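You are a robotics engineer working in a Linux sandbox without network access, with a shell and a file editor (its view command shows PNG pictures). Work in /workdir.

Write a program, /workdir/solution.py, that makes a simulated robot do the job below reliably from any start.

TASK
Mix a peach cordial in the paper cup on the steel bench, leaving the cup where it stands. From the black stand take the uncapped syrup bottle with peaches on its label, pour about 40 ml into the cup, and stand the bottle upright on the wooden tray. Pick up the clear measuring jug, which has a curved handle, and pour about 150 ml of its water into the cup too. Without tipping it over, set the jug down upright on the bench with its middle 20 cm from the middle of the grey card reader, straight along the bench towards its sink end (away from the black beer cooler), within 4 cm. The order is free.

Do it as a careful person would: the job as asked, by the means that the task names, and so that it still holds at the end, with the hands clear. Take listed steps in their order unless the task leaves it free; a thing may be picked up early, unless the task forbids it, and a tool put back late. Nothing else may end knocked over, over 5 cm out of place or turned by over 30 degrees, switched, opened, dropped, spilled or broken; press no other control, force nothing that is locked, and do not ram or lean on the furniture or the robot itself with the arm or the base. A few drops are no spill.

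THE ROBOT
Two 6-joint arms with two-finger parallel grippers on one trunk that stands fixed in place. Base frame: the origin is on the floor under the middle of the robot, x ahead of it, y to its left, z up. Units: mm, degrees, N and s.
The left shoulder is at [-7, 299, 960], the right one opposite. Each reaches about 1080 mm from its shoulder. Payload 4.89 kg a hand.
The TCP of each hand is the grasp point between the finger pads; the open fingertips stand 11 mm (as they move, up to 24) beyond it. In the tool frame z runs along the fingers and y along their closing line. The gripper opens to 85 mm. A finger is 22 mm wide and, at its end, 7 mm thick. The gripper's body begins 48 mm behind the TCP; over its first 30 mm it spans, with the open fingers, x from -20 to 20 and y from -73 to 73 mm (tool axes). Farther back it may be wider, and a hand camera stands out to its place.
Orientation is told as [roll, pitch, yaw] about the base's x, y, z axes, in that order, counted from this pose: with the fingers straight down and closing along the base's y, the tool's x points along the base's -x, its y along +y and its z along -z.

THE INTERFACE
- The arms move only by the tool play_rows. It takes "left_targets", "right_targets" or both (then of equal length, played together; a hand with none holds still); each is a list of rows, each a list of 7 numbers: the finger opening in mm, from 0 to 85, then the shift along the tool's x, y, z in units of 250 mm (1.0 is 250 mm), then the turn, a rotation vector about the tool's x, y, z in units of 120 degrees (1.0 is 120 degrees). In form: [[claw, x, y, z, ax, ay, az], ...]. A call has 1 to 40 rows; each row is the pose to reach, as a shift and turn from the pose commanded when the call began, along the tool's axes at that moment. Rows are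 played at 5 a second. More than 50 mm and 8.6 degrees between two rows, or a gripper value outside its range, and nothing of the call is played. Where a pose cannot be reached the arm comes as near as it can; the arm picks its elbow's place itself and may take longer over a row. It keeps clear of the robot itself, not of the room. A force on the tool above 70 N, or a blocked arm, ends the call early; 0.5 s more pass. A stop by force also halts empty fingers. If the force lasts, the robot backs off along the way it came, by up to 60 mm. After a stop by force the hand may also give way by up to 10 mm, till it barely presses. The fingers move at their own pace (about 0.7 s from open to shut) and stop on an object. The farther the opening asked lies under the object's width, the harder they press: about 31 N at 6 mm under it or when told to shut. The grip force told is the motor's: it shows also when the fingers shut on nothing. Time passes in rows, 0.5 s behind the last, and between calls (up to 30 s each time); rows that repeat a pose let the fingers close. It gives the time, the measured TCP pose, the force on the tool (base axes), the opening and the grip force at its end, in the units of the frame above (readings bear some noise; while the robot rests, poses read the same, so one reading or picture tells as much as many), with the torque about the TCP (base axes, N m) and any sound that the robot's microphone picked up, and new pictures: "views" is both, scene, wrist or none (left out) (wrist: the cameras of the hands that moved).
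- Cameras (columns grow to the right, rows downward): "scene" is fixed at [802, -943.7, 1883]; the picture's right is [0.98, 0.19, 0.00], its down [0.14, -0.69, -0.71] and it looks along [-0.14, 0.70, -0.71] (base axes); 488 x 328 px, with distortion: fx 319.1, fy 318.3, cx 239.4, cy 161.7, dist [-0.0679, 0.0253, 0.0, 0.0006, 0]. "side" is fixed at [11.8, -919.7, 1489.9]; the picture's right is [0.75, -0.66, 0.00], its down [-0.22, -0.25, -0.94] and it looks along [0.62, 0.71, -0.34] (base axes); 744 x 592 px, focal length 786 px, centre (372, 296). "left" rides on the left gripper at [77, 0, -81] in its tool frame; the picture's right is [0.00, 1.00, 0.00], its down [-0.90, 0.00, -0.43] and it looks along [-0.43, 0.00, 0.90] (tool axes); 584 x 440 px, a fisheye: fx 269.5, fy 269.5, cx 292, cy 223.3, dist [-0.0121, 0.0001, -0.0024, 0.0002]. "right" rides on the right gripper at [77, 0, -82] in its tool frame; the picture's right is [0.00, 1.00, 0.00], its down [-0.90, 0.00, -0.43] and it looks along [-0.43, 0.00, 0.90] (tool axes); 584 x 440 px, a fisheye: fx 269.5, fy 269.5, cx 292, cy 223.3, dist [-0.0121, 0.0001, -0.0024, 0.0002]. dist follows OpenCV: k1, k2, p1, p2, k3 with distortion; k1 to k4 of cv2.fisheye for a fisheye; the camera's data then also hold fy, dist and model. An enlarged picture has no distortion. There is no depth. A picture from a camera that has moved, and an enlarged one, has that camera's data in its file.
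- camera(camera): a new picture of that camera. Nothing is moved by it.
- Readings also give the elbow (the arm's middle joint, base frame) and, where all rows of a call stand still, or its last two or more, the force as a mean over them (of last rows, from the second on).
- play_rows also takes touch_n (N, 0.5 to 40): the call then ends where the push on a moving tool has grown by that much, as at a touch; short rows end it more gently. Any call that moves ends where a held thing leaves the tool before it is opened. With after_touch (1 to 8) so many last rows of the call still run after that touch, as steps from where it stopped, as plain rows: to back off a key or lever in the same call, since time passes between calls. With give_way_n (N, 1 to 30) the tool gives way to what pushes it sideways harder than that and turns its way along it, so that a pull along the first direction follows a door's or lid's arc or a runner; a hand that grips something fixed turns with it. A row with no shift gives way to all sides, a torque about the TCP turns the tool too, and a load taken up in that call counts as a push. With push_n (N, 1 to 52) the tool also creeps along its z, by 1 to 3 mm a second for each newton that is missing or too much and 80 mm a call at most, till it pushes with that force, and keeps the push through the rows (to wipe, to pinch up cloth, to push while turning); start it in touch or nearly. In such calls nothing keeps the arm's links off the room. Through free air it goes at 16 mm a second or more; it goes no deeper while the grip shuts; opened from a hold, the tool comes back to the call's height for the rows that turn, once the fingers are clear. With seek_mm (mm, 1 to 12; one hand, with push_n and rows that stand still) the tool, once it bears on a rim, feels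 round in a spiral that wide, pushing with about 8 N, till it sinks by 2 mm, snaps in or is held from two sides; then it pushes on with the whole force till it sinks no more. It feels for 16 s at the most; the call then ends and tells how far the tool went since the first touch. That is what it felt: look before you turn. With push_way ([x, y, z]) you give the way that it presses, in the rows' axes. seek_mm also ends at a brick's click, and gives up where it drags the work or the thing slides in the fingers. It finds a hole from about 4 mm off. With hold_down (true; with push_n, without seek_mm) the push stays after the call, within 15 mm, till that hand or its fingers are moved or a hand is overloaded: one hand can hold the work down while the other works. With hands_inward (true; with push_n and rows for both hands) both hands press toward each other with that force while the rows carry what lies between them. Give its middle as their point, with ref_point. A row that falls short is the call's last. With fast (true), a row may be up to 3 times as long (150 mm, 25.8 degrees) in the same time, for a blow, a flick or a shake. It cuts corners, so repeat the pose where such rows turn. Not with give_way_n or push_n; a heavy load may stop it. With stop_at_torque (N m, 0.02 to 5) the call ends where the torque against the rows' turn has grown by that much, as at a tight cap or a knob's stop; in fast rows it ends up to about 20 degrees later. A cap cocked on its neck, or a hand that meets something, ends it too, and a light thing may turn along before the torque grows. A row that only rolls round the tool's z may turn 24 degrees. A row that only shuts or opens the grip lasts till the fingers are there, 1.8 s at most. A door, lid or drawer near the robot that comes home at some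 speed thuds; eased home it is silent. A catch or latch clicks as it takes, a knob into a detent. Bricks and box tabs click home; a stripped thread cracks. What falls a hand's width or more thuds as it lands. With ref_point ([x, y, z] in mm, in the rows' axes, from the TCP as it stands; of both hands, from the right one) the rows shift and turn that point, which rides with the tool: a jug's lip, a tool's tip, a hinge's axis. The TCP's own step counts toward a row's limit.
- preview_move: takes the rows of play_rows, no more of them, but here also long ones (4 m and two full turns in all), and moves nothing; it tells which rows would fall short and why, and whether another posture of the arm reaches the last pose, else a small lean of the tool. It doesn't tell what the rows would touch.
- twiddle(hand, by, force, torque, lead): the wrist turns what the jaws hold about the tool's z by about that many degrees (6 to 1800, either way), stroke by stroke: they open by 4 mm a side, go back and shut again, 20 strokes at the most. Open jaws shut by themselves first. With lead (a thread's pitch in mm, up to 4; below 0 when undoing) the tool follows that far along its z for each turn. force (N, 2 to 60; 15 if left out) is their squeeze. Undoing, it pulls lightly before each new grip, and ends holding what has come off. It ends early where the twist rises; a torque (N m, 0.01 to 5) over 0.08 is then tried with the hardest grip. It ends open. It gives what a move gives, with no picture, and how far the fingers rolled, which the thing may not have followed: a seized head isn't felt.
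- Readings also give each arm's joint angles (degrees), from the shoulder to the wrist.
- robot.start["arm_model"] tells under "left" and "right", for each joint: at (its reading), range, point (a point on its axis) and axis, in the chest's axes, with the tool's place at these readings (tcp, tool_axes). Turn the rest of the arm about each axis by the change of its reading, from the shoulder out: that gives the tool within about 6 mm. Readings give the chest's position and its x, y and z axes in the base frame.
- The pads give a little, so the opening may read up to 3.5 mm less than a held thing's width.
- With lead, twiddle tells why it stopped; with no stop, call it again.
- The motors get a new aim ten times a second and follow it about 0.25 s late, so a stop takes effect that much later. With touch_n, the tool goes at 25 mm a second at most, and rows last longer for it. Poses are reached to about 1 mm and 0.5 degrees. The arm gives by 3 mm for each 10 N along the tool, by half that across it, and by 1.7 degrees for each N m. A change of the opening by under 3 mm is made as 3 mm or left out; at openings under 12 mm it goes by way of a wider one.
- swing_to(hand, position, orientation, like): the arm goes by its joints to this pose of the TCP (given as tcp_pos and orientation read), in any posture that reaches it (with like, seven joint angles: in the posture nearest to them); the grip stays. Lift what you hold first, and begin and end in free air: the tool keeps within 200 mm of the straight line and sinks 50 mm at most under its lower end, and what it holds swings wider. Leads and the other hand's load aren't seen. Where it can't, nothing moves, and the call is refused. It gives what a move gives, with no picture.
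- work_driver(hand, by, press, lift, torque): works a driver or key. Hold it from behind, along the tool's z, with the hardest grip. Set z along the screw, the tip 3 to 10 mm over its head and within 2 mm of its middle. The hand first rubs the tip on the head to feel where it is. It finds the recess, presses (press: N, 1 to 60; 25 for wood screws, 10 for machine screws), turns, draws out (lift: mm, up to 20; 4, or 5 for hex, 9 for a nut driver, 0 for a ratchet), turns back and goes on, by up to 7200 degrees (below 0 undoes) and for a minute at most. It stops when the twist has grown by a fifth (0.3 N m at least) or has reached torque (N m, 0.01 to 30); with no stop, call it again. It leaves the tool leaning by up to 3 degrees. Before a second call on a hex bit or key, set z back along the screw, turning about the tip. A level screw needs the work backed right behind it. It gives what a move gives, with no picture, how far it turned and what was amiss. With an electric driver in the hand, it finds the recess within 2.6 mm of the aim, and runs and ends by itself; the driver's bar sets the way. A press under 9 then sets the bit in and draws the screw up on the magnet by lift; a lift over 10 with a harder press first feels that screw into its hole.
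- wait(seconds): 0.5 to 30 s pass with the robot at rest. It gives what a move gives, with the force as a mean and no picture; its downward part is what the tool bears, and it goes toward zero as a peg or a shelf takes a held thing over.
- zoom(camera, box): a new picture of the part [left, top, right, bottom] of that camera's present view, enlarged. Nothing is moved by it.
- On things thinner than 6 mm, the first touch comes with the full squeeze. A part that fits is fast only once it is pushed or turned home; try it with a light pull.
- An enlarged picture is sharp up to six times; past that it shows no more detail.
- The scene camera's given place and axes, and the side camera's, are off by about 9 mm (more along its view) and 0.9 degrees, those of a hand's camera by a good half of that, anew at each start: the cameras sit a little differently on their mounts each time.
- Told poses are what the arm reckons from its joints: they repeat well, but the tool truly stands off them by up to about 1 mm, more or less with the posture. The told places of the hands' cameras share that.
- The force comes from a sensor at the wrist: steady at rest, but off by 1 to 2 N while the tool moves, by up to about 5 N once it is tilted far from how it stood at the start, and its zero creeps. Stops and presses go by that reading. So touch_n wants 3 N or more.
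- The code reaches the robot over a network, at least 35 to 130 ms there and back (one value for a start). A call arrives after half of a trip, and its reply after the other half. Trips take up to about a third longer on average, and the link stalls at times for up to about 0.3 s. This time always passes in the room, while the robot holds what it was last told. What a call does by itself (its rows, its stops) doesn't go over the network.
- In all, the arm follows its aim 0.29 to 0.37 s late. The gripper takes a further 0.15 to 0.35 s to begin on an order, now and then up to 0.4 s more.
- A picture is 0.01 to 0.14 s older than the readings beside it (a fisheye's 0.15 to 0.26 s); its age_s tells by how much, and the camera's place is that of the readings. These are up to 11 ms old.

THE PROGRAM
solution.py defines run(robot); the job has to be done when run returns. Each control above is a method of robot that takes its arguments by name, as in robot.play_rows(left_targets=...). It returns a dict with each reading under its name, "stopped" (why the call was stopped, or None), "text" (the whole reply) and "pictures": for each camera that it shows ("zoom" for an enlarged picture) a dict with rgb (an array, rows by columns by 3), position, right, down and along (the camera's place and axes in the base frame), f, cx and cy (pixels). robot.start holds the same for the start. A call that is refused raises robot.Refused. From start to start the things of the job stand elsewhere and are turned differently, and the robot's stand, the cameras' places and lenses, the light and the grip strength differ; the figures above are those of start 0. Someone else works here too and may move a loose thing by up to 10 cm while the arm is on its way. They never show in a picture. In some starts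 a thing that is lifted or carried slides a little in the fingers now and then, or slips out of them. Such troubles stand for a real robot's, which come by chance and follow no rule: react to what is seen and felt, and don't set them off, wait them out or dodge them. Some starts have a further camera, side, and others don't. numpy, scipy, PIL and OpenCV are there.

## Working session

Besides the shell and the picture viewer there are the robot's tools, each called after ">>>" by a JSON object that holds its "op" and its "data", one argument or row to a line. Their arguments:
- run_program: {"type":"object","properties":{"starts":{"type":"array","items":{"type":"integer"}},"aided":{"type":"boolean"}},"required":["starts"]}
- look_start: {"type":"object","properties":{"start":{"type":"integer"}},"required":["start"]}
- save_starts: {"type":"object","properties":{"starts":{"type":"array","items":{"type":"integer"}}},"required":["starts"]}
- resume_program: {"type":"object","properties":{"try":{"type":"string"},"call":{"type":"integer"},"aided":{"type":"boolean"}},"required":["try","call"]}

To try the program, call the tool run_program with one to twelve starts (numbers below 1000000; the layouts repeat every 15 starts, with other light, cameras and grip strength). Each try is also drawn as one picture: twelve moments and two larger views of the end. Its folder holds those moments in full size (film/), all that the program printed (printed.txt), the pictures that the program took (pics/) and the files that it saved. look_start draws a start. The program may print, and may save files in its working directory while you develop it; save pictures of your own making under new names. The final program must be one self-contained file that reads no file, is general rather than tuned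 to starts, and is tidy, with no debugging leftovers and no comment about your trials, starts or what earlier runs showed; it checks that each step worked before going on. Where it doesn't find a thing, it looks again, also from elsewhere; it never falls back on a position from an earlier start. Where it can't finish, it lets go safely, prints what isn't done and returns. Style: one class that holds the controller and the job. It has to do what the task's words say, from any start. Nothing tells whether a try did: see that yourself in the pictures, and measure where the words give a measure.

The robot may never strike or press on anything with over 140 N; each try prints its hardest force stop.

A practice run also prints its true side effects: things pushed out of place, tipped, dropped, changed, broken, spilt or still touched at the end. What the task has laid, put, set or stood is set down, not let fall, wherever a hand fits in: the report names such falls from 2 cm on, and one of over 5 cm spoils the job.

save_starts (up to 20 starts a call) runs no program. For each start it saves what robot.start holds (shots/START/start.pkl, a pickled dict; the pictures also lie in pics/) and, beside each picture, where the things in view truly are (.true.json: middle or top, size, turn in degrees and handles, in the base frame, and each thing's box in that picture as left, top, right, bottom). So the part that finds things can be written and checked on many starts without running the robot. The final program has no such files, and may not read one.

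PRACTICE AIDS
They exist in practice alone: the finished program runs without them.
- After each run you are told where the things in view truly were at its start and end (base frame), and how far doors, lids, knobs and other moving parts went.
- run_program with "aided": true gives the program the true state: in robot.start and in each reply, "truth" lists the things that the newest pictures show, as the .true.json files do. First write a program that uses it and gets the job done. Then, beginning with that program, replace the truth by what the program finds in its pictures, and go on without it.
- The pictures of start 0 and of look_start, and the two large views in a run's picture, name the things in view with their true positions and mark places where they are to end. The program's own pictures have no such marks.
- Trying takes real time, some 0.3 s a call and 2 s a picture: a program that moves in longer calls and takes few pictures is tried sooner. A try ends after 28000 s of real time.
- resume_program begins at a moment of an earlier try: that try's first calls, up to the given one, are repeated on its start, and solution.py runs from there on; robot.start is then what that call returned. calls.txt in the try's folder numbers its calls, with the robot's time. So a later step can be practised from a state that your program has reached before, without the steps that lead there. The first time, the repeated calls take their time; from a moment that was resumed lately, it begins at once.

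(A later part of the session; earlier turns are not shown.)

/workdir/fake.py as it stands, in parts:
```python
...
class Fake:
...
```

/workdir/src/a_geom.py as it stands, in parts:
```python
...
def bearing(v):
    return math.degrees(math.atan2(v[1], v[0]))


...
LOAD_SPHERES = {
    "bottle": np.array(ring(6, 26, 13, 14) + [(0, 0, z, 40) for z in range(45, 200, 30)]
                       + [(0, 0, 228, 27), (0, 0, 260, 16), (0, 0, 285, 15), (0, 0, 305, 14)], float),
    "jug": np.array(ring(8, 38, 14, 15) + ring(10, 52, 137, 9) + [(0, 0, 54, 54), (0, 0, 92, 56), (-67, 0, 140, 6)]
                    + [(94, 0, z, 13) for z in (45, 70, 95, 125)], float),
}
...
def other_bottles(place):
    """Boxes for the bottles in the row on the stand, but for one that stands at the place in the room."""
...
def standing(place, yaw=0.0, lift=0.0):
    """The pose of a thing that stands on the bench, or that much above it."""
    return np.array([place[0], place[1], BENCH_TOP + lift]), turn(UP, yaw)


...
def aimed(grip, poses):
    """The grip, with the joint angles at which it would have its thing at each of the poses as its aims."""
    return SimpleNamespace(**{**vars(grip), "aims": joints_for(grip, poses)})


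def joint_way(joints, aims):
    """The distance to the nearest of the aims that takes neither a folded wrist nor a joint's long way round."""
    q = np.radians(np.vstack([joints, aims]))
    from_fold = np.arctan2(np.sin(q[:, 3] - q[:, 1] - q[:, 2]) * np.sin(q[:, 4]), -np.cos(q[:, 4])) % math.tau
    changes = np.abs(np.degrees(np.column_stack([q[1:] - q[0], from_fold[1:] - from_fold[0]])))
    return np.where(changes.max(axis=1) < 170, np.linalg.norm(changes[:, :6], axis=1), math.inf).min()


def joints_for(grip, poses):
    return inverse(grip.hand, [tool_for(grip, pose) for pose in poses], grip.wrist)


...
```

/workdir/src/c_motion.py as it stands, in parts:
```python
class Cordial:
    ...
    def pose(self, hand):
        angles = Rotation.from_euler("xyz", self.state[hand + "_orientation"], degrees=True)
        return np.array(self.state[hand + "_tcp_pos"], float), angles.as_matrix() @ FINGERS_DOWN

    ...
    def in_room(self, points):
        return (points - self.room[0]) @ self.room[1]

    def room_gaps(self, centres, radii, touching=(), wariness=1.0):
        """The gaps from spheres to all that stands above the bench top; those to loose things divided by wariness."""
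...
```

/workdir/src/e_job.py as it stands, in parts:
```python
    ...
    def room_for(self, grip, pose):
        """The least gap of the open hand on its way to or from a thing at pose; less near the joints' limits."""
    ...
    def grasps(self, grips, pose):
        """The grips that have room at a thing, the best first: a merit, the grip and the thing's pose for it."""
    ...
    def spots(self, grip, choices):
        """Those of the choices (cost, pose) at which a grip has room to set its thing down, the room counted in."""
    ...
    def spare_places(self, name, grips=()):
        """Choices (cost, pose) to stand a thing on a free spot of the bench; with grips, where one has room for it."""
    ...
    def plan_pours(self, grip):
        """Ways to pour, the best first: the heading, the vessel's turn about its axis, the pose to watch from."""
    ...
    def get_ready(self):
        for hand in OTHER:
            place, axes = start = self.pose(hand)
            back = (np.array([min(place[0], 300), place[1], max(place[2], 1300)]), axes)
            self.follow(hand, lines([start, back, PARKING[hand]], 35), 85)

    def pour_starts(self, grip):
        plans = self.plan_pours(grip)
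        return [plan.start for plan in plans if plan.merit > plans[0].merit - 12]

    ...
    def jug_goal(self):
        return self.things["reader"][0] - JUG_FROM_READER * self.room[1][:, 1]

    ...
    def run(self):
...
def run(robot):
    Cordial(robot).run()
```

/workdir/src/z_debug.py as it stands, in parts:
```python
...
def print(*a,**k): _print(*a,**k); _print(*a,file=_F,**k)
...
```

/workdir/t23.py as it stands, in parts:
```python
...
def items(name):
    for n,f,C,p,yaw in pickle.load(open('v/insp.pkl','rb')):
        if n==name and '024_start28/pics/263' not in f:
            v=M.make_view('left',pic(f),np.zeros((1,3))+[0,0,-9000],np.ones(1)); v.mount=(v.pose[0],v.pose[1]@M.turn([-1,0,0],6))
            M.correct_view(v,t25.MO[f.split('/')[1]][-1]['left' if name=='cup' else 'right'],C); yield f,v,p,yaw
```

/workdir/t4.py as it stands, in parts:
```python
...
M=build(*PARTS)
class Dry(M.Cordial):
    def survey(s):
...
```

```bash
cd /workdir && cat fake.py && cat dev.py && cat > t36.py <<'E'
from t4 import *
n=10; f=Fake(n,M); c=Dry(f); c.n=n; c.log=[]; c.jit=0; c.get_ready(); c.survey()
print(c.room[0], {k:(v[0].round(),round(M.bearing(v[1][:,0]))) for k,v in c.things.items()})
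c.things['bottle']=M.standing((840,-363),0,9)
c.things['jug']=M.standing((540.5,-358.8),98)
c.things['cup']=M.standing((373.2,70.8))
t=time.time()
grips=[M.aimed(g,p) for g in M.HANDLE_GRIPS for p in [c.pour_starts(g)] if p]
print(time.time()-t)
for g in M.HANDLE_GRIPS:
    print(g.wrist,np.round(g.kind[2:],1),'room',c.room_for(g,c.things['jug']),[(p.way,round(p.merit)) for p in c.plan_pours(g)])
print(c.grasps(grips,c.things['jug']))
ch=c.spare_places('jug',grips); print(len(ch),time.time()-t)
for g in M.HANDLE_GRIPS:
    sp=c.spots(g,ch); print(g.wrist,np.round(g.kind[2:],1),len(sp))
    if sp:
        a=M.aimed(g,[p for _,p in sp]); print(M.joint_way(M.joints_for(g,[c.things['jug']])[0],a.aims))
E
OMP_NUM_THREADS=1 timeout 500 python t36.py; grep -v "^ " runs/025_start100/log.txt | tail -60 | cut -c1-200
```

```text
import numpy as np, warnings
from scipy.spatial.transform import Rotation
from truth import start,truth
READER={0:(698,-88),1:(582,-63),2:(588,-69),3:(678,-51),5:(563,-36),8:(605,171),10:(680,145),11:(629,-229),12:(591,-58),14:(486,-82),4:(949,29),6:(697,-11),7:(826,9),9:(738,49),13:(765,160)}
class Refused(Exception): pass
class Fake:
    Refused=Refused
    def __init__(s,n,M):
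        s.M=M; s.start=start(n); s.start['truth']=list(truth(n).values()); s.st=dict(s.start); s.calls=0; s.rows=0
        s.q={h:np.array(s.st[h+'_joint angles'])[[0,1,3,4,5,6]] for h in('left','right')}; s.w={'left':85.,'right':85.}; s.grasp=None
    def rep(s):
        for h in s.q:
            p,R,_=s.M.forward(h,s.q[h])
            with warnings.catch_warnings():
                warnings.simplefilter('ignore'); o=Rotation.from_matrix(R[0]@s.M.FINGERS_DOWN).as_euler('xyz',degrees=True)
            s.st.update({h+'_tcp_pos':list(p[0]),h+'_orientation':list(o),h+'_joint angles':list(np.insert(s.q[h],2,0)),h+'_grip_width':s.w[h],h+'_mean force':[0,0,0]})
        s.st['stopped']=None; s.calls+=1; return dict(s.st)
    def play_rows(s,**k):
        for h in s.q:
            rows=k.get(h+'_targets')
            if not rows: continue
            p,R,_=s.M.forward(h,s.q[h]); p=p[0];R=R[0]; last=(p,R); assert len(rows)<=40
            for r in rows:
                P=(p+R@np.array(r[1:4])*250,R@Rotation.from_rotvec(np.array(r[4:])*120,degrees=True).as_matrix())
                assert np.linalg.norm(P[0]-last[0])<=49 and s.M.angle_between(P[1],last[1])<8.4,('row too long',np.linalg.norm(P[0]-last[0]),s.M.angle_between(P[1],last[1]))
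                last=P; q=s.M.inverse(h,[P],1 if s.q[h][4]>0 else -1)
                assert not np.isnan(q).any(),('unreachable',h,P,s.q[h])
                assert np.abs(q[0]-s.q[h]).max()<35,('jump',q,s.q[h])
                s.q[h]=q[0]; s.rows+=1
            s.w[h]=rows[-1][0] if rows[-1][0]>0 else (s.grasp or (30 if h=='left' else 75))
        return s.rep()
    def swing_to(s,hand,position,orientation,like): s.q[hand]=np.array(like)[[0,1,3,4,5,6]]; return s.rep()
    def wait(s,seconds): return s.rep()
    def camera(s,camera): return s.rep()
    def zoom(s,camera,box): return s.rep()
def why(c,M,hand,q,opening=None,load='as held',touching=()):
    load=c.load_spheres(c.held.get(hand) if isinstance(load,str) else load)
    cen,rad=M.arm_spheres(hand,q,np.vstack([c.tool_spheres(hand,opening),load])); own=len(rad)-len(load)
    r=(cen-c.room[0])@c.room[1]; out=[]
    for n,b in M.FURNITURE.items():
        g=M.box_distance(r,[b])-rad
        if b[5]<=900: g=g[:,:own]
        out.append((round(g.min()),n,np.unravel_index(g.argmin(),g.shape)))
    for n,p in c.things.items():
        if n in touching: continue
        g=M.thing_distance(n,p,cen)-rad; out.append((round(g.min()),n,np.unravel_index(g.argmin(),g.shape)))
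    L=len(M.LINK_SPHERES)
    out.append((round(M.gaps_between(cen[:,L:],rad[L:],cen[:,:13],rad[:13]).min()+15),'self',()))
    o=c.body(M.OTHER[hand]); out.append((round(M.gaps_between(cen,rad,o[0][None],o[1]).min()-10),'other',()))
    print([(a,b,tuple(int(i) for i in d)) for a,b,d in sorted(out)[:4]])

def why(c,M,hand,q,grip=None,opening=None,touching=()):
    load=M.load_spheres(grip); opening=opening or (grip.widths[1] if grip else c.width(hand))
    cen,rad=M.arm_spheres(hand,q,np.vstack([M.finger_spheres(opening),load])); own=len(rad)-len(load)
    r=(cen-c.room[0])@c.room[1]; out=[]
    for n,b in c.furniture.items():
        g=M.box_distance(r,[b])-rad
        if b[5]<=900: g=g[:,:own]
        out.append((round(g.min()),n,np.unravel_index(g.argmin(),g.shape)))
    for n,p in c.things.items():
        if n in touching: continue
        g=M.thing_distance(n,p,cen)-rad; out.append((round(g.min()),n,np.unravel_index(g.argmin(),g.shape)))
    L=len(M.LINK_SPHERES)
    out.append((round(M.gaps_between(cen[:,L:],rad[L:],cen[:,:13],rad[:13]).min()+15),'self',()))
    o=c.body(M.OTHER[hand]); out.append((round(M.gaps_between(cen,rad,o[0][None],o[1]).min()-10),'other',()))
    print([(a,b,tuple(int(i) for i in d)) for a,b,d in sorted(out)[:4]], 'own',own)
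import glob,json,cv2,numpy as np,importlib,subprocess,sys,pickle,os
np.set_printoptions(precision=1,suppress=True,linewidth=200)
def build(*parts):
    src=''.join(open('src/'+p).read() for p in parts)
    open('_dev.py','w').write(src); import _dev; return _dev
def pic(f):
    c=json.load(open(f[:-4]+'.json')); c['rgb']=cv2.imread(f)[:,:,::-1].copy(); return c
def view(M,f,hand=None,opening=85,mount=None):
    p=pic(f); L=M.make_lens(p); mount=mount or L.pose; tool=M.compose(mount,M.invert((M.CAMERA_PLACE,M.CAMERA_AXES)))
    own=np.vstack([M.finger_spheres(opening),[(12,s*(opening/4+14),-50,21) for s in(-1,1)],M.HAND_SPHERES[:1]])
    v=M.make_view(hand or ('left' if 'left' in f else 'right'),p,tool[0]+own[:,:3]@tool[1].T,own[:,3]+1); v.mount=mount; return v
def views(M,run,pat='*_[lr]*',hand=None,opening=85):
    return [view(M,f,hand,opening) for f in sorted(glob.glob(f'runs/{run}/pics/{pat}.png'))]
def grid(x0,x1,y0,y1,z,st):
    X,Y=np.meshgrid(np.arange(x0,x1,st),np.arange(y0,y1,st),indexing='ij'); return np.stack([X,Y,np.full_like(X,z)],-1).astype(float)
def save(f,im): cv2.imwrite(f,np.clip(im,0,255).astype(np.uint8)[...,::-1] if im.ndim==3 else np.clip(im,0,255).astype(np.uint8))
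S8=[3,4,6,7,8,9,10,13]
def calibrated(M,s):
    V=views(M,f'011_start{s}'); f=f'v/cal{s}.pkl'
    if not os.path.exists(f): pickle.dump(M.mount_errors(V),open(f,'wb'))
    E=pickle.load(open(f,'rb'))
    C={h:np.median(np.vstack([v.tint[v.clear>0] for v in V if v.hand==h]),0) for h in E}
    for v in V: M.correct_view(v,E[v.hand],C[v.hand])
    return V
[260. 290.   0.] {'cup': (array([373.,  69., 900.]), 0), 'bottle': (array([616., 431., 900.]), 0), 'jug': (array([ 541., -359.,  900.]), 98), 'tray': (array([ 813., -360.,  900.]), -91), 'reader': (array([680., 145., 900.]), 45)}
4.041208267211914
1 [ 0.   0.9 -0.5] room -3.0111069354731796 [(150, 78), (230, 78), (140, 78), (160, 78), (170, 78), (220, 78), (210, 78), (130, 78), (240, 78), (200, 76), (250, 76), (180, 74)]
1 [ 0.  -0.9 -0.5] room -inf [(310, 78), (320, 78), (70, 78), (40, 78), (0, 78), (10, 78), (20, 78), (60, 78), (50, 78), (30, 78), (80, 77), (300, 59), (290, 44)]
-1 [ 0.   0.9 -0.5] room -inf [(130, 78), (170, 78), (160, 78), (150, 78), (140, 78), (180, 74), (120, 73)]
-1 [ 0.  -0.9 -0.5] room 65.49999999999977 [(350, 78), (70, 78), (330, 78), (340, 78), (320, 78), (60, 78), (310, 57)]
[(np.float64(31.892322017969924), namespace(thing='jug', hand='right', wrist=-1, opening=24, widths=(5, 17), stations=[(85, 90), (60, 0)], hinge=array([94.5,  0. , 80. ]), in_tool=(array([-69.3,  96. ,  47. ]), array([[ 0. , -0.5,  0.9],
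       [-1. , -0. ,  0. ],
       [ 0. , -0.9, -0.5]])), kind=('jug', -1, np.float64(1.922962686383564e-16), np.float64(-0.8660254037844387), np.float64(-0.49999999999999994)), aims=array([[  53.8,   -1.1,  116.2,   -7.6,  -67.5,  -13.8],
       [  10.2,   33.9,   97.9,  255.6,  -64.2, -163.8],
       [  68.2,   10.9,  102.6,   -6.7,  -97.1,    4.1],
       [  62.3,    4.3,  110.3,   -5.7,  -83.4,   -3.8],
       [  71.9,   18.1,   93.5,  -10.3, -108.8,   11.4],
       [   8.9,   28.5,  106.9,  262. ,  -57. , -158. ]])), (array([ 540.5, -358.8,  900. ]), array([[-0.1, -1. ,  0. ],
       [ 1. , -0.1,  0. ],
       [ 0. ,  0. ,  1. ]])))]
806 11.499236583709717
1 [ 0.   0.9 -0.5] 461
12.666992922070548
1 [ 0.  -0.9 -0.5] 425
inf
-1 [ 0.   0.9 -0.5] 104
inf
-1 [ 0.  -0.9 -0.5] 103
5.607376625549038
[38] see cup 0.51 [373.2  70.8] 0 err [0.2 1.8] 
[38] see jug 0.38 [ 540.5 -358.8] 98 err [-0.6 -0.3] -0 
[38] see bottle 0.54 [612.6 435.6] 0 err [-3.4  4.6] 
[58] room [261. 288.   0.] 0.0 cpu 13
[88] picked bottle left w 31.4 N 6.8
[123] carried 6.8/-0 6.8/-0 7.1/-0 7.5/-0 7.7/-0
[130] release left [531.3 -18.3 900.6] 31.4
[162] see bottle 0.76 [535.3 -17.9] 0 err [4.3 2.1] 
[170] IN HAND bottle [-4.   0.7 -0.4] tilt 0 told 0 z 0 w 74.9
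[173] picked bottle right w 74.9 N 6.5
[189] carried 11.1/-0
[194] way 150 -90
[274] carried 9.6/-0 8.9/-0 9.0/-0 8.4/-0 9.1/-0
[282] touch [0.2, -2.9, -6.6] z 10
[283] release right [ 840.1 -363.3  909.6] 74.2
add water: there is no room to take the jug
add water: there is no room to take the jug
add water: there is no room to take the jug
add water: there is no room to take the jug
add water: there is no room to take the jug
add water: there is no room to take the jug
add water: there is no room to take the jug
add water: there is no room to take the jug
add water: there is no room to take the jug
[401] IN HAND jug [ 1.6 -3.4 -2.7] tilt 3 told 0 z 29 w 9.6
[403] picked jug right w 9.6 N 5.2
[428] carried 6.9/-0 6.8/-0 7.9/-0 7.7/-0
[435] touch [-0.4, -2.7, -4.8] z 4
[437] release right [686.8 -59.3 904.4] 9.6
Not done: add water
[466] end cpu 207
```

```bash
cd /workdir && cat runs/025_start100/log.txt | cut -c1-200 | tail -50; cat src/z_debug.py
```

```text
[38] see cup 0.51 [373.2  70.8] 0 err [0.2 1.8] 
[38] see jug 0.38 [ 540.5 -358.8] 98 err [-0.6 -0.3] -0 
[38] see bottle 0.54 [612.6 435.6] 0 err [-3.4  4.6] 
[58] room [261. 288.   0.] 0.0 cpu 13
[88] picked bottle left w 31.4 N 6.8
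[123] carried 6.8/-0 6.8/-0 7.1/-0 7.5/-0 7.7/-0
[130] release left [531.3 -18.3 900.6] 31.4
[162] see bottle 0.76 [535.3 -17.9] 0 err [4.3 2.1] 
[170] IN HAND bottle [-4.   0.7 -0.4] tilt 0 told 0 z 0 w 74.9
[173] picked bottle right w 74.9 N 6.5
[189] carried 11.1/-0
[194] way 150 -90
 81.6:0(31) 89.6:0(28) 90.3:0(29) 91.0:0(30) 91.7:0(32) 92.4:0(31) 93.1:0(31) 93.8:0(30) 94.5:0(30) 95.2:0(29) 95.9:0(29) 96.6:0(33) 97.3:0(29) 98.0:10(88) 98.3:15(95) 98.4:24(93) 98.3:31(95)
 89.1:43(94)
[274] carried 9.6/-0 8.9/-0 9.0/-0 8.4/-0 9.1/-0
[282] touch [0.2, -2.9, -6.6] z 10
[283] release right [ 840.1 -363.3  909.6] 74.2
add water: there is no room to take the jug
add water: there is no room to take the jug
add water: there is no room to take the jug
add water: there is no room to take the jug
add water: there is no room to take the jug
add water: there is no room to take the jug
add water: there is no room to take the jug
add water: there is no room to take the jug
add water: there is no room to take the jug
[401] IN HAND jug [ 1.6 -3.4 -2.7] tilt 3 told 0 z 29 w 9.6
[403] picked jug right w 9.6 N 5.2
[428] carried 6.9/-0 6.8/-0 7.9/-0 7.7/-0
[435] touch [-0.4, -2.7, -4.8] z 4
[437] release right [686.8 -59.3 904.4] 9.6
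Not done: add water
[466] end cpu 207


import time as _time
np.set_printoptions(precision=1,suppress=True,linewidth=200,legacy='1.25')
_N={'peach syrup bottle':'bottle','paper cup':'cup','serving tray':'tray','measuring jug':'jug'}
_T={}
def _tp(t):
    p=np.array(t.get('centre') or t['top'],float)
    if t['name']=='measuring jug': p=p-14.7*heading(t['yaw'])
    return p
_F=open('log.txt','w',buffering=1); _print=print
def print(*a,**k): _print(*a,**k); _print(*a,file=_F,**k)
def _say(s,*a):
    loud=a[0] in('STOP','SOUND') or (a[0]=='MOVED' and np.linalg.norm(a[2]-a[4])>8) or (a[0]=='IN HAND' and abs(a[2][2])>16) or (a[0]=='see' and a[-1] and float(a[2])<0.15)
    _print(f"[{s.state['clock']:.0f}]",*a,file=_F)
    if loud: _print(f"[{s.state['clock']:.0f}]",*a)
def _wrap(name,after=None,before=None):
    f=getattr(Cordial,name)
    def g(s,*a,**k):
        if before: before(s,*a,**k)
        r=f(s,*a,**k)
        if after: after(s,r,*a,**k)
        return r
    g.__name__=name; setattr(Cordial,name,g)
def _note(s,r,reply):
    if reply.get('stopped') and 'as much as was asked' not in reply['stopped']: _say(s,'STOP',reply['stopped'][:150],[s.pose(h)[0] for h in OTHER],[s.width(h) for h in OTHER])
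    if 'ound' in reply.get('text',''): _say(s,'SOUND',[l for l in reply['text'].split('\n') if 'sound' in l.lower()])
    for t in reply.get('truth') or []:
        n=_N.get(t['name'])
        if not n: continue
        held=[h for h in s.held if s.held[h].thing==n]
        if held:
            P=s.load_pose(held[0]); c=compose(P,(np.array([0,0,158.]) if n=='bottle' else np.array([14.7,0,72.]),np.eye(3)))[0]
            d=(np.array(t['centre'])-c)@P[1]; k='slid'+n
            if np.linalg.norm(d-_T.get(k,np.zeros(3)))>4: _say(s,'IN HAND',n,d,'tilt',t['tilt'],'told',round(math.degrees(math.acos(min(1,P[1][2,2])))),'z',round(P[0][2]-900),'w',s.width(held[0])); _T[k]=d
        else:
            _T.pop('slid'+n,None)
            if n in _T and (np.linalg.norm(_tp(t)-_tp(_T[n]))>2.5 or abs(t.get('tilt',0)-_T[n].get('tilt',0))>2):
                _say(s,'MOVED',n,_tp(_T[n]),'->',_tp(t),'yaw',_T[n]['yaw'],t['yaw'],'tilt',t.get('tilt'),'tcp dist',[round(np.linalg.norm(s.pose(h)[0]-_tp(_T[n]))) for h in OTHER])
        _T[n]=t
_wrap('note',_note)
def _acc(s,r,name,pose,score,least):
    e=''
    if pose is not None:
        e=f"{pose[0][:2]} {bearing(pose[1][:,0]):.0f}"
        if name in _T: e+=f" err {(pose[0]-_tp(_T[name]))[:2]}"+(f" {wrap(bearing(pose[1][:,0])-_T[name]['yaw']):.0f}" if name in('jug','tray') else '')
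    if not r or score<0.6 or (name in _T and np.linalg.norm((pose[0]-_tp(_T[name]))[:2])>(8 if name=='tray' or s.state['clock']<45 else 3.5)): _say(s,'see',name,f'{score:.2f}',e,'' if r else 'REJECTED')
_wrap('accept',_acc)
_wrap('pick',lambda s,r,g:_say(s,'picked',g[0].thing,g[0].hand,'w',s.width(g[0].hand),'N',round(s.held[g[0].hand].weight,1)))
_wrap('release',None,lambda s,h:_say(s,'release',h,s.load_pose(h)[0] if h in s.held else '',s.width(h)))
_wrap('bring_to_cup',lambda s,r:_say(s,'way',s.pouring.way,s.pouring.spin))
_cl=cup_level; _L={}
def cup_level(*a):
    r=_cl(*a); _L['r']=r; return r
_wrap('read_cup',lambda s,r:_print(f" {_L['t']:.1f}:{'-' if r is None else round(r)}({_L['r'][1]*100:.0f})",end='',file=_F))
_wrap('tilt_to',None,lambda s,t:_L.update(t=t))
_W=[]
_wrap('check_load',lambda s,r,h,l=0:_W.append(f'{r:.1f}/{-s.held[h].slip[2]:.0f}'))
_wrap('track',lambda s,r,h:r and _say(s,'SLID',s.held[h].thing,s.held[h].slip[[2,4]]))
def _car(s,r,h,p): _say(s,'carried',*_W); _W.clear()
_wrap('carry',_car,lambda *a:_W.clear())
_wrap('play',lambda s,r,h,p,*a,**k:r and len(p)<=8 and h in s.held and k.get('touch_n') and _say(s,'touch',s.state[h+'_ft_force'],'z',round(s.load_pose(h)[0][2]-900)))
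_wrap('sip',lambda s,*a:_print(file=_F))
_wrap('stop_pouring',lambda s,*a:_print(file=_F))
_wrap('survey',lambda s,r:_say(s,'room',s.room[0],round(bearing(s.room[1][:,0]),1),'cpu',round(_time.process_time())))
_wrap('run',lambda s,r:_say(s,'end cpu',round(_time.process_time())))
```

```bash
cd /workdir && cat > t36.py <<'E'
from t4 import *
n=10; f=Fake(n,M); c=Dry(f); c.n=n; c.log=[]; c.jit=0; c.get_ready(); c.survey()
c.room=(np.array([261.,288,0]),np.eye(3))
c.things['bottle']=M.standing((840,-363),0,9)
c.things['cup']=M.standing((373.2,70.8))
for cup in [(373.2,70.8),(373,69),(375,68)]:
  c.things['cup']=M.standing(cup)
  c.things['jug']=M.standing((540.5,-358.8),98)
  grips=[M.aimed(g,p) for g in M.HANDLE_GRIPS for p in [c.pour_starts(g)] if p]
  for g in grips: print(g.wrist,np.round(g.kind[2:],1),[(p.way,round(p.merit)) for p in c.plan_pours(g)])
  for yaw in (94,96,97,98,99,100,102):
    c.things['jug']=M.standing((540.5,-358.8),yaw)
    print(yaw,[(round(c.room_for(g,c.things['jug']),0),round(M.joint_way(M.joints_for(g,[c.things['jug']])[0],g.aims),0)) for g in grips], M.joints_for(grips[-1],[c.things['jug']])[0])
E
OMP_NUM_THREADS=1 timeout 500 python t36.py; sed -n '/^2[0-9][0-9]/p' runs/025_start100/calls.txt | cut -c1-150 | head -60
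```

```text
1 [ 0.   0.9 -0.5] [(150, 78), (230, 78), (140, 78), (160, 78), (170, 78), (220, 78), (210, 78), (130, 78), (240, 78), (200, 76), (250, 76), (180, 74)]
1 [ 0.  -0.9 -0.5] [(310, 78), (320, 78), (70, 78), (40, 78), (0, 78), (10, 78), (20, 78), (60, 78), (50, 78), (30, 78), (80, 77), (300, 59), (290, 44)]
-1 [ 0.   0.9 -0.5] [(130, 78), (170, 78), (160, 78), (150, 78), (140, 78), (180, 74), (120, 73)]
-1 [ 0.  -0.9 -0.5] [(350, 78), (70, 78), (330, 78), (340, 78), (320, 78), (60, 78), (310, 57)]
94 [(np.float64(2.0), np.float64(83.0)), (-inf, np.float64(inf)), (-inf, np.float64(inf)), (np.float64(66.0), np.float64(58.0))] [  1.7  -3.8 123.3  -0.5 -88.   -1.1]
96 [(np.float64(2.0), np.float64(85.0)), (-inf, np.float64(inf)), (-inf, np.float64(inf)), (np.float64(66.0), np.float64(59.0))] [  0.   -4.7 124.2  -0.7 -84.8  -3. ]
97 [(np.float64(-1.0), np.float64(85.0)), (-inf, np.float64(inf)), (-inf, np.float64(inf)), (np.float64(65.0), np.float64(59.0))] [ -0.9  -5.2 124.6  -0.8 -83.2  -3.9]
98 [(np.float64(-4.0), np.float64(86.0)), (-inf, np.float64(inf)), (-inf, np.float64(inf)), (np.float64(65.0), np.float64(59.0))] [ -1.8  -5.6 125.   -1.  -81.6  -4.9]
99 [(np.float64(-7.0), np.float64(86.0)), (-inf, np.float64(inf)), (-inf, np.float64(inf)), (np.float64(65.0), np.float64(60.0))] [ -2.7  -6.  125.3  -1.2 -79.9  -5.9]
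100 [(np.float64(-9.0), np.float64(87.0)), (-inf, np.float64(inf)), (-inf, np.float64(inf)), (-inf, np.float64(60.0))] [ -3.6  -6.4 125.7  -1.4 -78.2  -6.9]
102 [(np.float64(-10.0), np.float64(88.0)), (-inf, np.float64(inf)), (-inf, np.float64(inf)), (-inf, np.float64(61.0))] [ -5.6  -7.1 126.4  -1.9 -74.8  -9. ]
1 [ 0.   0.9 -0.5] [(160, 78), (140, 78), (220, 78), (130, 78), (230, 78), (170, 78), (210, 78), (150, 78), (240, 78), (250, 76), (180, 75), (200, 75)]
1 [ 0.  -0.9 -0.5] [(10, 78), (20, 78), (50, 78), (0, 78), (40, 78), (30, 78), (70, 78), (310, 78), (60, 78), (320, 78), (80, 77), (300, 60), (290, 45)]
-1 [ 0.   0.9 -0.5] [(130, 78), (150, 78), (160, 78), (170, 78), (140, 78), (180, 75), (120, 74)]
-1 [ 0.  -0.9 -0.5] [(350, 78), (330, 78), (340, 78), (320, 78), (70, 78), (60, 78), (310, 57)]
94 [(np.float64(2.0), np.float64(83.0)), (-inf, np.float64(inf)), (-inf, np.float64(inf)), (np.float64(66.0), np.float64(58.0))] [  1.7  -3.8 123.3  -0.5 -88.   -1.1]
96 [(np.float64(2.0), np.float64(84.0)), (-inf, np.float64(inf)), (-inf, np.float64(inf)), (np.float64(66.0), np.float64(58.0))] [  0.   -4.7 124.2  -0.7 -84.8  -3. ]
97 [(np.float64(-1.0), np.float64(85.0)), (-inf, np.float64(inf)), (-inf, np.float64(inf)), (np.float64(65.0), np.float64(59.0))] [ -0.9  -5.2 124.6  -0.8 -83.2  -3.9]
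98 [(np.float64(-4.0), np.float64(85.0)), (-inf, np.float64(inf)), (-inf, np.float64(inf)), (np.float64(65.0), np.float64(59.0))] [ -1.8  -5.6 125.   -1.  -81.6  -4.9]
99 [(np.float64(-7.0), np.float64(86.0)), (-inf, np.float64(inf)), (-inf, np.float64(inf)), (np.float64(65.0), np.float64(59.0))] [ -2.7  -6.  125.3  -1.2 -79.9  -5.9]
100 [(np.float64(-9.0), np.float64(87.0)), (-inf, np.float64(inf)), (-inf, np.float64(inf)), (-inf, np.float64(60.0))] [ -3.6  -6.4 125.7  -1.4 -78.2  -6.9]
102 [(np.float64(-10.0), np.float64(88.0)), (-inf, np.float64(inf)), (-inf, np.float64(inf)), (-inf, np.float64(61.0))] [ -5.6  -7.1 126.4  -1.9 -74.8  -9. ]
1 [ 0.   0.9 -0.5] [(160, 78), (150, 78), (230, 78), (130, 78), (140, 78), (220, 78), (170, 78), (210, 78), (240, 78), (250, 76), (180, 75), (200, 74)]
1 [ 0.  -0.9 -0.5] [(30, 78), (70, 78), (40, 78), (10, 78), (20, 78), (50, 78), (60, 78), (320, 78), (0, 78), (310, 78), (80, 77), (300, 60), (290, 46)]
-1 [ 0.   0.9 -0.5] [(130, 78), (150, 78), (160, 78), (170, 78), (140, 78), (120, 75), (180, 75)]
-1 [ 0.  -0.9 -0.5] [(60, 78), (350, 78), (330, 78), (50, 78), (340, 78), (70, 78), (320, 78), (310, 57)]
94 [(np.float64(2.0), np.float64(83.0)), (-inf, np.float64(inf)), (-inf, np.float64(inf)), (np.float64(66.0), np.float64(58.0))] [  1.7  -3.8 123.3  -0.5 -88.   -1.1]
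96 [(np.float64(2.0), np.float64(84.0)), (-inf, np.float64(inf)), (-inf, np.float64(inf)), (np.float64(66.0), np.float64(58.0))] [  0.   -4.7 124.2  -0.7 -84.8  -3. ]
97 [(np.float64(-1.0), np.float64(85.0)), (-inf, np.float64(inf)), (-inf, np.float64(inf)), (np.float64(65.0), np.float64(58.0))] [ -0.9  -5.2 124.6  -0.8 -83.2  -3.9]
98 [(np.float64(-4.0), np.float64(85.0)), (-inf, np.float64(inf)), (-inf, np.float64(inf)), (np.float64(65.0), np.float64(59.0))] [ -1.8  -5.6 125.   -1.  -81.6  -4.9]
99 [(np.float64(-7.0), np.float64(86.0)), (-inf, np.float64(inf)), (-inf, np.float64(inf)), (np.float64(65.0), np.float64(59.0))] [ -2.7  -6.  125.3  -1.2 -79.9  -5.9]
100 [(np.float64(-9.0), np.float64(87.0)), (-inf, np.float64(inf)), (-inf, np.float64(inf)), (-inf, np.float64(60.0))] [ -3.6  -6.4 125.7  -1.4 -78.2  -6.9]
102 [(np.float64(-10.0), np.float64(88.0)), (-inf, np.float64(inf)), (-inf, np.float64(inf)), (-inf, np.float64(61.0))] [ -5.6  -7.1 126.4  -1.9 -74.8  -9. ]
200 399.8 s play_rows
201 399.9 s camera
202 401.4 s play_rows
203 403.0 s wait
204 403.0 s camera
205 405.1 s wait
206 409.9 s play_rows
207 411.4 s wait
208 411.5 s camera
209 416.5 s play_rows
210 418.1 s wait
211 418.1 s camera
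212 423.2 s play_rows
213 424.8 s wait
214 424.8 s camera
215 426.2 s play_rows
216 427.7 s wait
217 427.8 s camera
218 429.4 s wait
219 432.2 s play_rows
220 433.7 s wait
221 435.0 s play_rows
222 436.6 s wait
223 438.9 s play_rows
224 442.2 s play_rows
225 446.5 s play_rows
226 447.6 s wait
227 447.6 s zoom
228 452.1 s play_rows
229 453.1 s wait
230 453.2 s zoom
231 457.2 s play_rows
232 460.9 s swing_to
233 465.8 s play_rows
```

```bash
cd /workdir && cat > t37.py <<'E'
from t4 import *
for n in range(15):
    f=Fake(n,M); c=Dry(f); c.n=n; c.log=[]; c.jit=0; c.survey()
    T=c.things; r=lambda k:c.in_room(T[k][0])[:2].round()
    print(n,'room',c.room[0][:2].round(),'cup',r('cup'),'jug',r('jug'),round(M.bearing(T['jug'][1][:,0])),'tray',r('tray'),round(M.bearing(T['tray'][1][:,0])),'reader',r('reader'),'bottle',r('bottle'))
E
OMP_NUM_THREADS=1 timeout 500 python t37.py; cat v/d3.txt | grep -B12 -A3 "Not done" | cut -c1-250 | head -60
```

```text
0 room [410. 240.] cup [ 289. -119.] jug [ 165. -453.] 4 tray [ 550. -715.] -90 reader [ 288. -328.] bottle [356. 141.]
1 room [410. 240.] cup [ 280. -132.] jug [  92. -669.] 18 tray [ 516. -740.] 0 reader [ 172. -303.] bottle [356. 141.]
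2 room [410. 340.] cup [ 163. -262.] jug [ 153. -690.] 5 tray [ 588. -676.] 91 reader [ 178. -409.] bottle [356. 141.]
3 room [410. 290.] cup [142. -50.] jug [ 157. -643.] 87 tray [ 577. -694.] 94 reader [ 268. -341.] bottle [356. 141.]
4 room [410. 240.] cup [291. -92.] jug [ 208. -576.] 94 tray [ 550. -715.] -90 reader [ 539. -211.] bottle [356. 141.]
5 room [410. 240.] cup [176. -50.] jug [  87. -591.] -83 tray [ 556. -650.] -90 reader [ 153. -276.] bottle [356. 141.]
6 room [410. 190.] cup [128. -38.] jug [ 151. -376.] -120 tray [ 507. -731.] -170 reader [ 287. -201.] bottle [356. 141.]
7 room [410. 190.] cup [121. -69.] jug [ 195. -684.] -174 tray [ 550. -715.] -90 reader [ 416. -181.] bottle [356. 141.]
8 room [360. 240.] cup [  73. -290.] jug [ 244. -718.] 95 tray [ 565. -709.] 87 reader [245. -69.] bottle [356. 141.]
9 room [410. 240.] cup [158. -57.] jug [ 212. -559.] -82 tray [ 524. -696.] -11 reader [ 328. -191.] bottle [356. 141.]
10 room [260. 290.] cup [ 113. -221.] jug [ 281. -649.] 98 tray [ 553. -650.] -91 reader [ 420. -145.] bottle [356. 141.]
11 room [410. 240.] cup [ 206. -160.] jug [ 139. -711.] 5 tray [ 550. -715.] -90 reader [ 219. -469.] bottle [356. 141.]
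12 room [410. 190.] cup [314. -94.] jug [  91. -574.] 7 tray [ 474. -703.] 90 reader [ 181. -248.] bottle [356. 141.]
13 room [410. 290.] cup [185. -44.] jug [ 232. -535.] -89 tray [ 516. -656.] 96 reader [ 355. -130.] bottle [356. 141.]
14 room [360. 290.] cup [ 101. -192.] jug [ 205. -506.] 173 tray [ 550. -715.] -90 reader [ 126. -372.] bottle [356. 141.]
add water: there is no room to take the jug
add water: there is no room to take the jug
add water: there is no room to take the jug
stand jug by reader: there is no room to take the jug
stand jug by reader: there is no room to take the jug
stand jug by reader: there is no room to take the jug
stand jug by reader: there is no room to take the jug
stand jug by reader: there is no room to take the jug
stand jug by reader: there is no room to take the jug
stand jug by reader: there is no room to take the jug
stand jug by reader: there is no room to take the jug
stand jug by reader: there is no room to take the jug
Not done: add water, stand jug by reader
    648 rows 390 s carry17z30 | put bottle [815. 160.] 20 room 72 | carry11z30 | way 130,-90 | carry41z120 | put bottle [ 960. -475.] -0 room 46
== 5
Done: 50 ml of syrup and 159 ml of water.
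```

```bash
cd /workdir && cat > t38.py <<'E'
from t4 import *
import traceback
def layout(s,seed):
    rng=np.random.default_rng(seed)
    s.room=(np.array([rng.choice([410,410,410,360,310,260]),rng.choice([190,240,240,290,340]),0.]),np.eye(3))
    P=lambda x,y,yaw=0:M.standing(s.room[0]+[rng.uniform(*x),rng.uniform(*y),0],yaw)
    while True:
        s.things=dict(bottle=M.standing(s.room[0]+[356,141,0]))
        s.things['tray']=P((470,590),(-745,-645),90*rng.integers(4)+rng.normal(0,6))
        s.things['reader']=P((120,545),(-475,-65),rng.uniform(0,360))
        s.things['cup']=P((65,325),(-300,-38))
        s.things['jug']=P((80,290),(-725,-370),90*rng.integers(4)+rng.normal(0,14))
        T=s.things; g=s.jug_goal()
        def gap(name,pose,sp,skip=()): return s.room_gaps(pose[0]+sp[:,:3]@pose[1].T,sp[:,3],touching=(name,*skip)).min()
        if gap('jug',T['jug'],M.LOAD_SPHERES['jug'])<40: continue
        if gap('cup',T['cup'],np.array([[0,0,40,45.]]))<40: continue
        if gap('reader',T['reader'],np.array([[x,0,20,50.] for x in(-45,0,45)]))<15: continue
        if gap('jug',M.standing(g),np.array([[0,0,40,75.]]))<5: continue
        c=np.array([[x,y,20,1.] for x in(-174,174) for y in(-129,129)]); 
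        if gap('tray',T['tray'],c)<0: continue
        return
class Rand(Dry):
    def survey(s):
        layout(s,s.seed)
        s.furniture.pop('bottles'); s.furniture.update(M.other_bottles(np.array([356,141.])))
        s.desc=f"room {s.room[0][:2]} "+' '.join(f"{k} {s.in_room(v[0])[:2].round()} {M.bearing(v[1][:,0]):.0f}" for k,v in s.things.items() if k!='bottle')
def make(seed):
    f=Fake(seed%15,M); c=Rand(f); c.n=seed%15; c.log=[]; c.seed=seed; return c
if __name__=='__main__':
  for seed in map(int,sys.argv[1:]):
    c=make(seed); t=time.time(); print('==',seed)
    try: c.run()
    except Exception: print('CRASH',traceback.format_exc())
    print('   ',c.desc); print('   ',c.robot.rows,'rows',round(time.time()-t),'s',' | '.join(c.log),flush=True)
E
python -c "import t38" ; (OMP_NUM_THREADS=1 timeout 3000 python t38.py $(seq 0 24) > v/r0.txt 2>&1 &) ; sleep 5; (OMP_NUM_THREADS=1 timeout 3000 python t38.py $(seq 25 49) > v/r1.txt 2>&1 &) ; sleep 560; cat v/r0.txt v/r1.txt | uniq -c | cut -c1-260
```

```text
      1 == 0
      1 Done: 50 ml of syrup and 159 ml of water.
      1     room [260. 290.] tray [ 472. -664.] -176 reader [ 378. -176.] -31 cup [206. -55.] 0 jug [  81. -421.] 81
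      1     704 rows 21 s carry48z60 | put bottle [ 620. -105.] -20 room 95 | carry36z60 | way 330,90 | carry59z90 | put bottle [ 732. -374.] -20 room 49 | carry38z90 | way 200,180 | carry57z90 | put jug [645. -86.] 180 room 28
      1 == 1
      1 Done: 50 ml of syrup and 159 ml of water.
      1     room [410. 240.] tray [ 557. -680.] 90 reader [ 489. -216.] 155 cup [ 276. -210.] 0 jug [ 121. -371.] -175
      1     674 rows 14 s carry23z30 | put bottle [545. 160.] -0 room 90 | way 310,90 | carry67z90 | put bottle [ 967. -440.] -10 room 46 | carry11z30 | way 10,180 | carry30z30 | put jug [ 905. -179.] 150 room 29
      1 == 2
      9 add water: there is no room to take the jug
      9 stand jug by reader: there is no room to take the jug
      1 Not done: add water, stand jug by reader
      1     room [260. 240.] tray [ 475. -683.] 176 reader [ 224. -259.] 177 cup [ 175. -127.] 0 jug [ 154. -496.] 9
      1     530 rows 250 s carry15z30 | put bottle [620. 160.] 0 room 90 | carry12z30 | way 190,-90 | carry45z90 | put bottle [ 735. -443.] 20 room 47
      1 == 3
      1 Done: 50 ml of syrup and 159 ml of water.
      1     room [310. 190.] tray [ 496. -662.] 96 reader [ 410. -139.] -123 cup [ 176. -101.] 0 jug [ 101. -423.] 179
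      1     746 rows 15 s carry40z60 | put bottle [850. -70.] 0 room 56 | carry52z30 | way 300,90 | carry73z90 | put bottle [ 806. -472.] -40 room 54 | carry17z30 | way 40,180 | carry27z30 | put jug [ 727. -151.] 160 room 54
      1 == 4
      1 Done: 50 ml of syrup and 159 ml of water.
      1     room [310. 340.] tray [ 514. -648.] -9 reader [ 196. -225.] -26 cup [248. -53.] 0 jug [ 108. -548.] -85
      1     696 rows 15 s carry19z30 | put bottle [715. 215.] 20 room 73 | way 160,-90 | carry39z90 | put bottle [ 824. -308.] 30 room 52 | carry41z30 | way 10,180 | carry37z30 | put jug [513. -85.] 180 room 55
      1 == 25
      1 Done: 50 ml of syrup and 159 ml of water.
      1     room [360. 190.] tray [ 542. -670.] -89 reader [ 454. -113.] -44 cup [  93. -223.] 0 jug [ 241. -562.] -89
      1     665 rows 22 s carry19z30 | put bottle [585. 110.] -0 room 110 | carry12z30 | way 290,90 | carry57z120 | put bottle [ 902. -480.] 20 room 47 | carry17z30 | way 110,180 | carry22z30 | put jug [ 816. -117.] -100 room 56
      1 == 26
      1 Done: 50 ml of syrup and 159 ml of water.
      1     room [260. 240.] tray [ 528. -689.] -179 reader [373. -66.] -26 cup [ 226. -166.] 0 jug [ 188. -428.] -179
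      1     719 rows 20 s carry39z60 | put bottle [800. -20.] 0 room 72 | carry49z60 | way 280,90 | carry68z90 | put bottle [ 788. -449.] -40 room 52 | carry14z30 | way 40,180 | carry21z30 | put jug [639. -23.] -150 room 57
      1 == 27
      1 Done: 50 ml of syrup and 159 ml of water.
      1     room [410. 290.] tray [ 505. -700.] -4 reader [ 380. -173.] 19 cup [ 172. -265.] 0 jug [ 240. -528.] 68
      1     861 rows 19 s carry21z30 | put bottle [590. 210.] 0 room 90 | way 280,90 | carry49z90 | put bottle [ 915. -410.] 20 room 49 | carry39z30 | way 300,180 | carry30z30 | put jug [ 500. -240.] 80 room 38 | carry25z30 | put jug [796. -86.] 150 room 45
      1 == 28
      1 Done: 50 ml of syrup and 159 ml of water.
      1     room [360. 340.] tray [ 551. -732.] 92 reader [ 397. -246.] -12 cup [115. -74.] 0 jug [ 251. -701.] 158
      1     737 rows 17 s carry17z30 | put bottle [765. 260.] 20 room 103 | carry14z30 | way 170,-90 | carry56z90 | put bottle [ 911. -392.] 30 room 48 | carry41z30 | way 20,180 | carry36z30 | put jug [ 764. -108.] 160 room 65
      1 == 29
      1 Done: 50 ml of syrup and 159 ml of water.
      1     room [260. 190.] tray [ 492. -661.] 0 reader [132. -85.] 152 cup [ 310. -216.] 0 jug [ 137. -455.] -48
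      1     656 rows 13 s carry28z30 | put bottle [755. -25.] -0 room 78 | way 170,-90 | carry31z90 | put bottle [ 752. -471.] 20 room 45 | carry29z30 | way 20,180 | put jug [399. -92.] -160 room 60
      1 == 30
      1 Done: 50 ml of syrup and 159 ml of water.
      1     room [410. 240.] tray [ 517. -704.] 92 reader [ 194. -297.] 159 cup [  96. -133.] 0 jug [ 176. -527.] -108
      1     792 rows 16 s carry16z30 | put bottle [725. 160.] 20 room 55 | carry14z30 | way 190,-90 | carry58z90 | put bottle [ 927. -464.] 30 room 48 | carry44z30 | way 160,180 | carry38z30 | put jug [ 600. -251.] -60 room 65
      1 == 31
      1 Done: 50 ml of syrup and 159 ml of water.
      1     room [360. 340.] tray [ 482. -717.] 3 reader [ 128. -130.] 109 cup [ 298. -164.] 0 jug [ 205. -490.] 1
      1     749 rows 17 s carry26z30 | put bottle [855. 125.] 0 room 121 | carry14z30 | way 170,-90 | carry38z90 | put bottle [ 842. -377.] 30 room 51 | put jug [ 495. -190.] -20 room 46 | carry24z30 | way 130,180 | carry19z30 | put jug [482.  14.] -30 room 57
      1 == 32
      1 Done: 50 ml of syrup and 159 ml of water.
      1     room [260. 190.] tray [ 509. -676.] -90 reader [ 531. -200.] -10 cup [ 281. -180.] 0 jug [ 194. -512.] 171
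      1     697 rows 16 s carry23z30 | put bottle [395. 110.] 0 room 68 | way 330,90 | carry51z120 | put bottle [ 769. -486.] -0 room 46 | carry19z30 | way 30,180 | carry31z30 | put jug [ 795. -215.] 130 room 33
      1 == 33
      1 Done: 50 ml of syrup and 159 ml of water.
      1     room [260. 240.] tray [ 500. -720.] 172 reader [ 472. -144.] -70 cup [ 134. -223.] 0 jug [ 229. -474.] 81
      1     837 rows 21 s carry17z30 | put bottle [530. 160.] -0 room 88 | carry13z30 | way 290,90 | carry60z90 | put bottle [ 760. -480.] -20 room 43 | carry36z30 | way 310,180 | put jug [395. 160.] 120 room 27 | carry34z30 | put jug [ 737. -109.] 130 room 49
      1 == 34
      1 Done: 50 ml of syrup and 159 ml of water.
      1     room [410. 190.] tray [ 472. -734.] 88 reader [ 479. -277.] 142 cup [ 144. -100.] 0 jug [ 195. -477.] -170
      1     683 rows 15 s carry15z30 | put bottle [770. 110.] 20 room 48 | way 180,-90 | carry47z120 | put bottle [ 882. -544.] 20 room 47 | carry24z30 | way 30,180 | carry37z30 | put jug [ 893. -292.] 130 room 30
      1 == 35
      1 Done: 50 ml of syrup and 159 ml of water.
      1     room [410. 240.] tray [ 493. -719.] 88 reader [386. -76.] -92 cup [ 141. -156.] 0 jug [ 144. -396.] 162
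      1     729 rows 15 s carry42z30 | put bottle [860. -65.] 0 room 82 | carry34z60 | way 280,90 | carry65z90 | put bottle [ 903. -479.] -40 room 52 | carry15z30 | way 30,180 | carry30z30 | put jug [803. -35.] -170 room 62
      1 == 36
      1 Done: 50 ml of syrup and 159 ml of water.
      1     room [410. 190.] tray [ 518. -677.] 88 reader [ 348. -116.] -176 cup [ 129. -263.] 0 jug [ 166. -492.] 100
      1     727 rows 15 s carry25z30 | put bottle [500. 110.] 0 room 70 | way 290,90 | carry54z90 | put bottle [ 928. -487.] -10 room 46 | carry28z30 | way 330,180 | carry49z30 | put jug [ 755. -133.] 70 room 29
      1 == 37
      9 add water: there is no room to take the jug
      9 stand jug by reader: there is no room to take the jug
      1 Not done: add water, stand jug by reader
      1     room [410. 290.] tray [ 493. -717.] 82 reader [ 148. -348.] -106 cup [ 197. -135.] 0 jug [ 289. -452.] -2
      1     556 rows 231 s carry17z30 | put bottle [815. 210.] 20 room 90 | carry23z30 | way 290,90 | carry71z90 | put bottle [ 903. -427.] -20 room 46
      1 == 38
      1 Done: 50 ml of syrup and 159 ml of water.
      1     room [410. 240.] tray [ 498. -726.] 177 reader [ 455. -226.] 78 cup [ 138. -282.] 0 jug [  86. -435.] 20
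      1     667 rows 15 s carry16z30 | put bottle [725. 160.] 20 room 55 | carry15z30 | way 280,90 | carry51z90 | put bottle [ 908. -486.] -30 room 50 | carry24z30 | way 110,180 | carry19z30 | put jug [ 861. -181.] -50 room 15
      1 == 39
      1 Done: 50 ml of syrup and 159 ml of water.
      1     room [260. 240.] tray [ 507. -687.] 1 reader [ 184. -381.] -75 cup [ 309. -125.] 0 jug [ 218. -650.] -178
      1     707 rows 15 s carry30z30 | put bottle [710. -20.] -0 room 85 | way 150,-90 | carry35z90 | put bottle [ 767. -447.] -40 room 51 | carry46z30 | way 10,180 | carry54z30 | put jug [ 451. -342.] 170 room 53
      1 == 40
      1 Done: 50 ml of syrup and 159 ml of water.
      1     room [360. 290.] tray [ 544. -718.] -92 reader [ 338. -350.] 151 cup [ 152. -236.] 0 jug [ 128. -621.] 86
      1     775 rows 18 s carry16z30 | put bottle [675. 210.] 20 room 62 | carry19z30 | way 300,90 | carry66z90 | put bottle [ 904. -428.] -20 room 47 | carry31z30 | way 340,180 | carry36z30 | put jug [ 698. -267.] 90 room 35
      1 == 41
      1 Done: 50 ml of syrup and 159 ml of water.
      1     room [360. 340.] tray [ 569. -660.] -90 reader [ 337. -228.] 126 cup [ 153. -137.] 0 jug [ 261. -605.] -100
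      1     763 rows 24 s carry50z30 | put bottle [540.  35.] 0 room 59 | way 100,-90 | carry41z90 | put bottle [ 929. -320.] 20 room 45 | put jug [ 585. -280.] -120 room 66 | carry31z30 | way 20,180 | carry28z30 | put jug [704. -89.] 170 room 63
      1 == 42
      1 Done: 50 ml of syrup and 159 ml of water.
      1     room [410. 290.] tray [ 497. -690.] 93 reader [ 472. -216.] 23 cup [ 262. -207.] 0 jug [ 268. -449.] -73
      1     623 rows 13 s carry23z30 | put bottle [545. 210.] 0 room 80 | way 310,90 | carry60z90 | put bottle [ 907. -400.] -10 room 46 | carry10z30 | way 110,180 | carry14z30 | put jug [ 878. -107.] -120 room 12
      1 == 43
      1 Done: 50 ml of syrup and 159 ml of water.
      1     room [360. 290.] tray [ 470. -714.] -95 reader [ 476. -256.] -17 cup [191. -52.] 0 jug [ 278. -371.] 68
      1     756 rows 15 s carry17z30 | put bottle [765. 210.] 20 room 81 | carry37z30 | way 320,90 | carry73z90 | put bottle [ 830. -424.] -30 room 48 | carry39z30 | way 290,180 | carry55z30 | put jug [ 833. -172.] 60 room 28
      1 == 44
      1 Done: 50 ml of syrup and 159 ml of water.
      1     room [310. 190.] tray [ 484. -654.] -178 reader [ 456. -104.] 120 cup [119. -44.] 0 jug [ 199. -468.] 177
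      1     642 rows 18 s carry20z30 | put bottle [580.  65.] 20 room 56 | way 150,-90 | carry43z90 | put bottle [ 794. -464.] 20 room 45 | carry25z30 | way 50,180 | carry31z30 | put jug [ 773. -114.] -180 room 42
```

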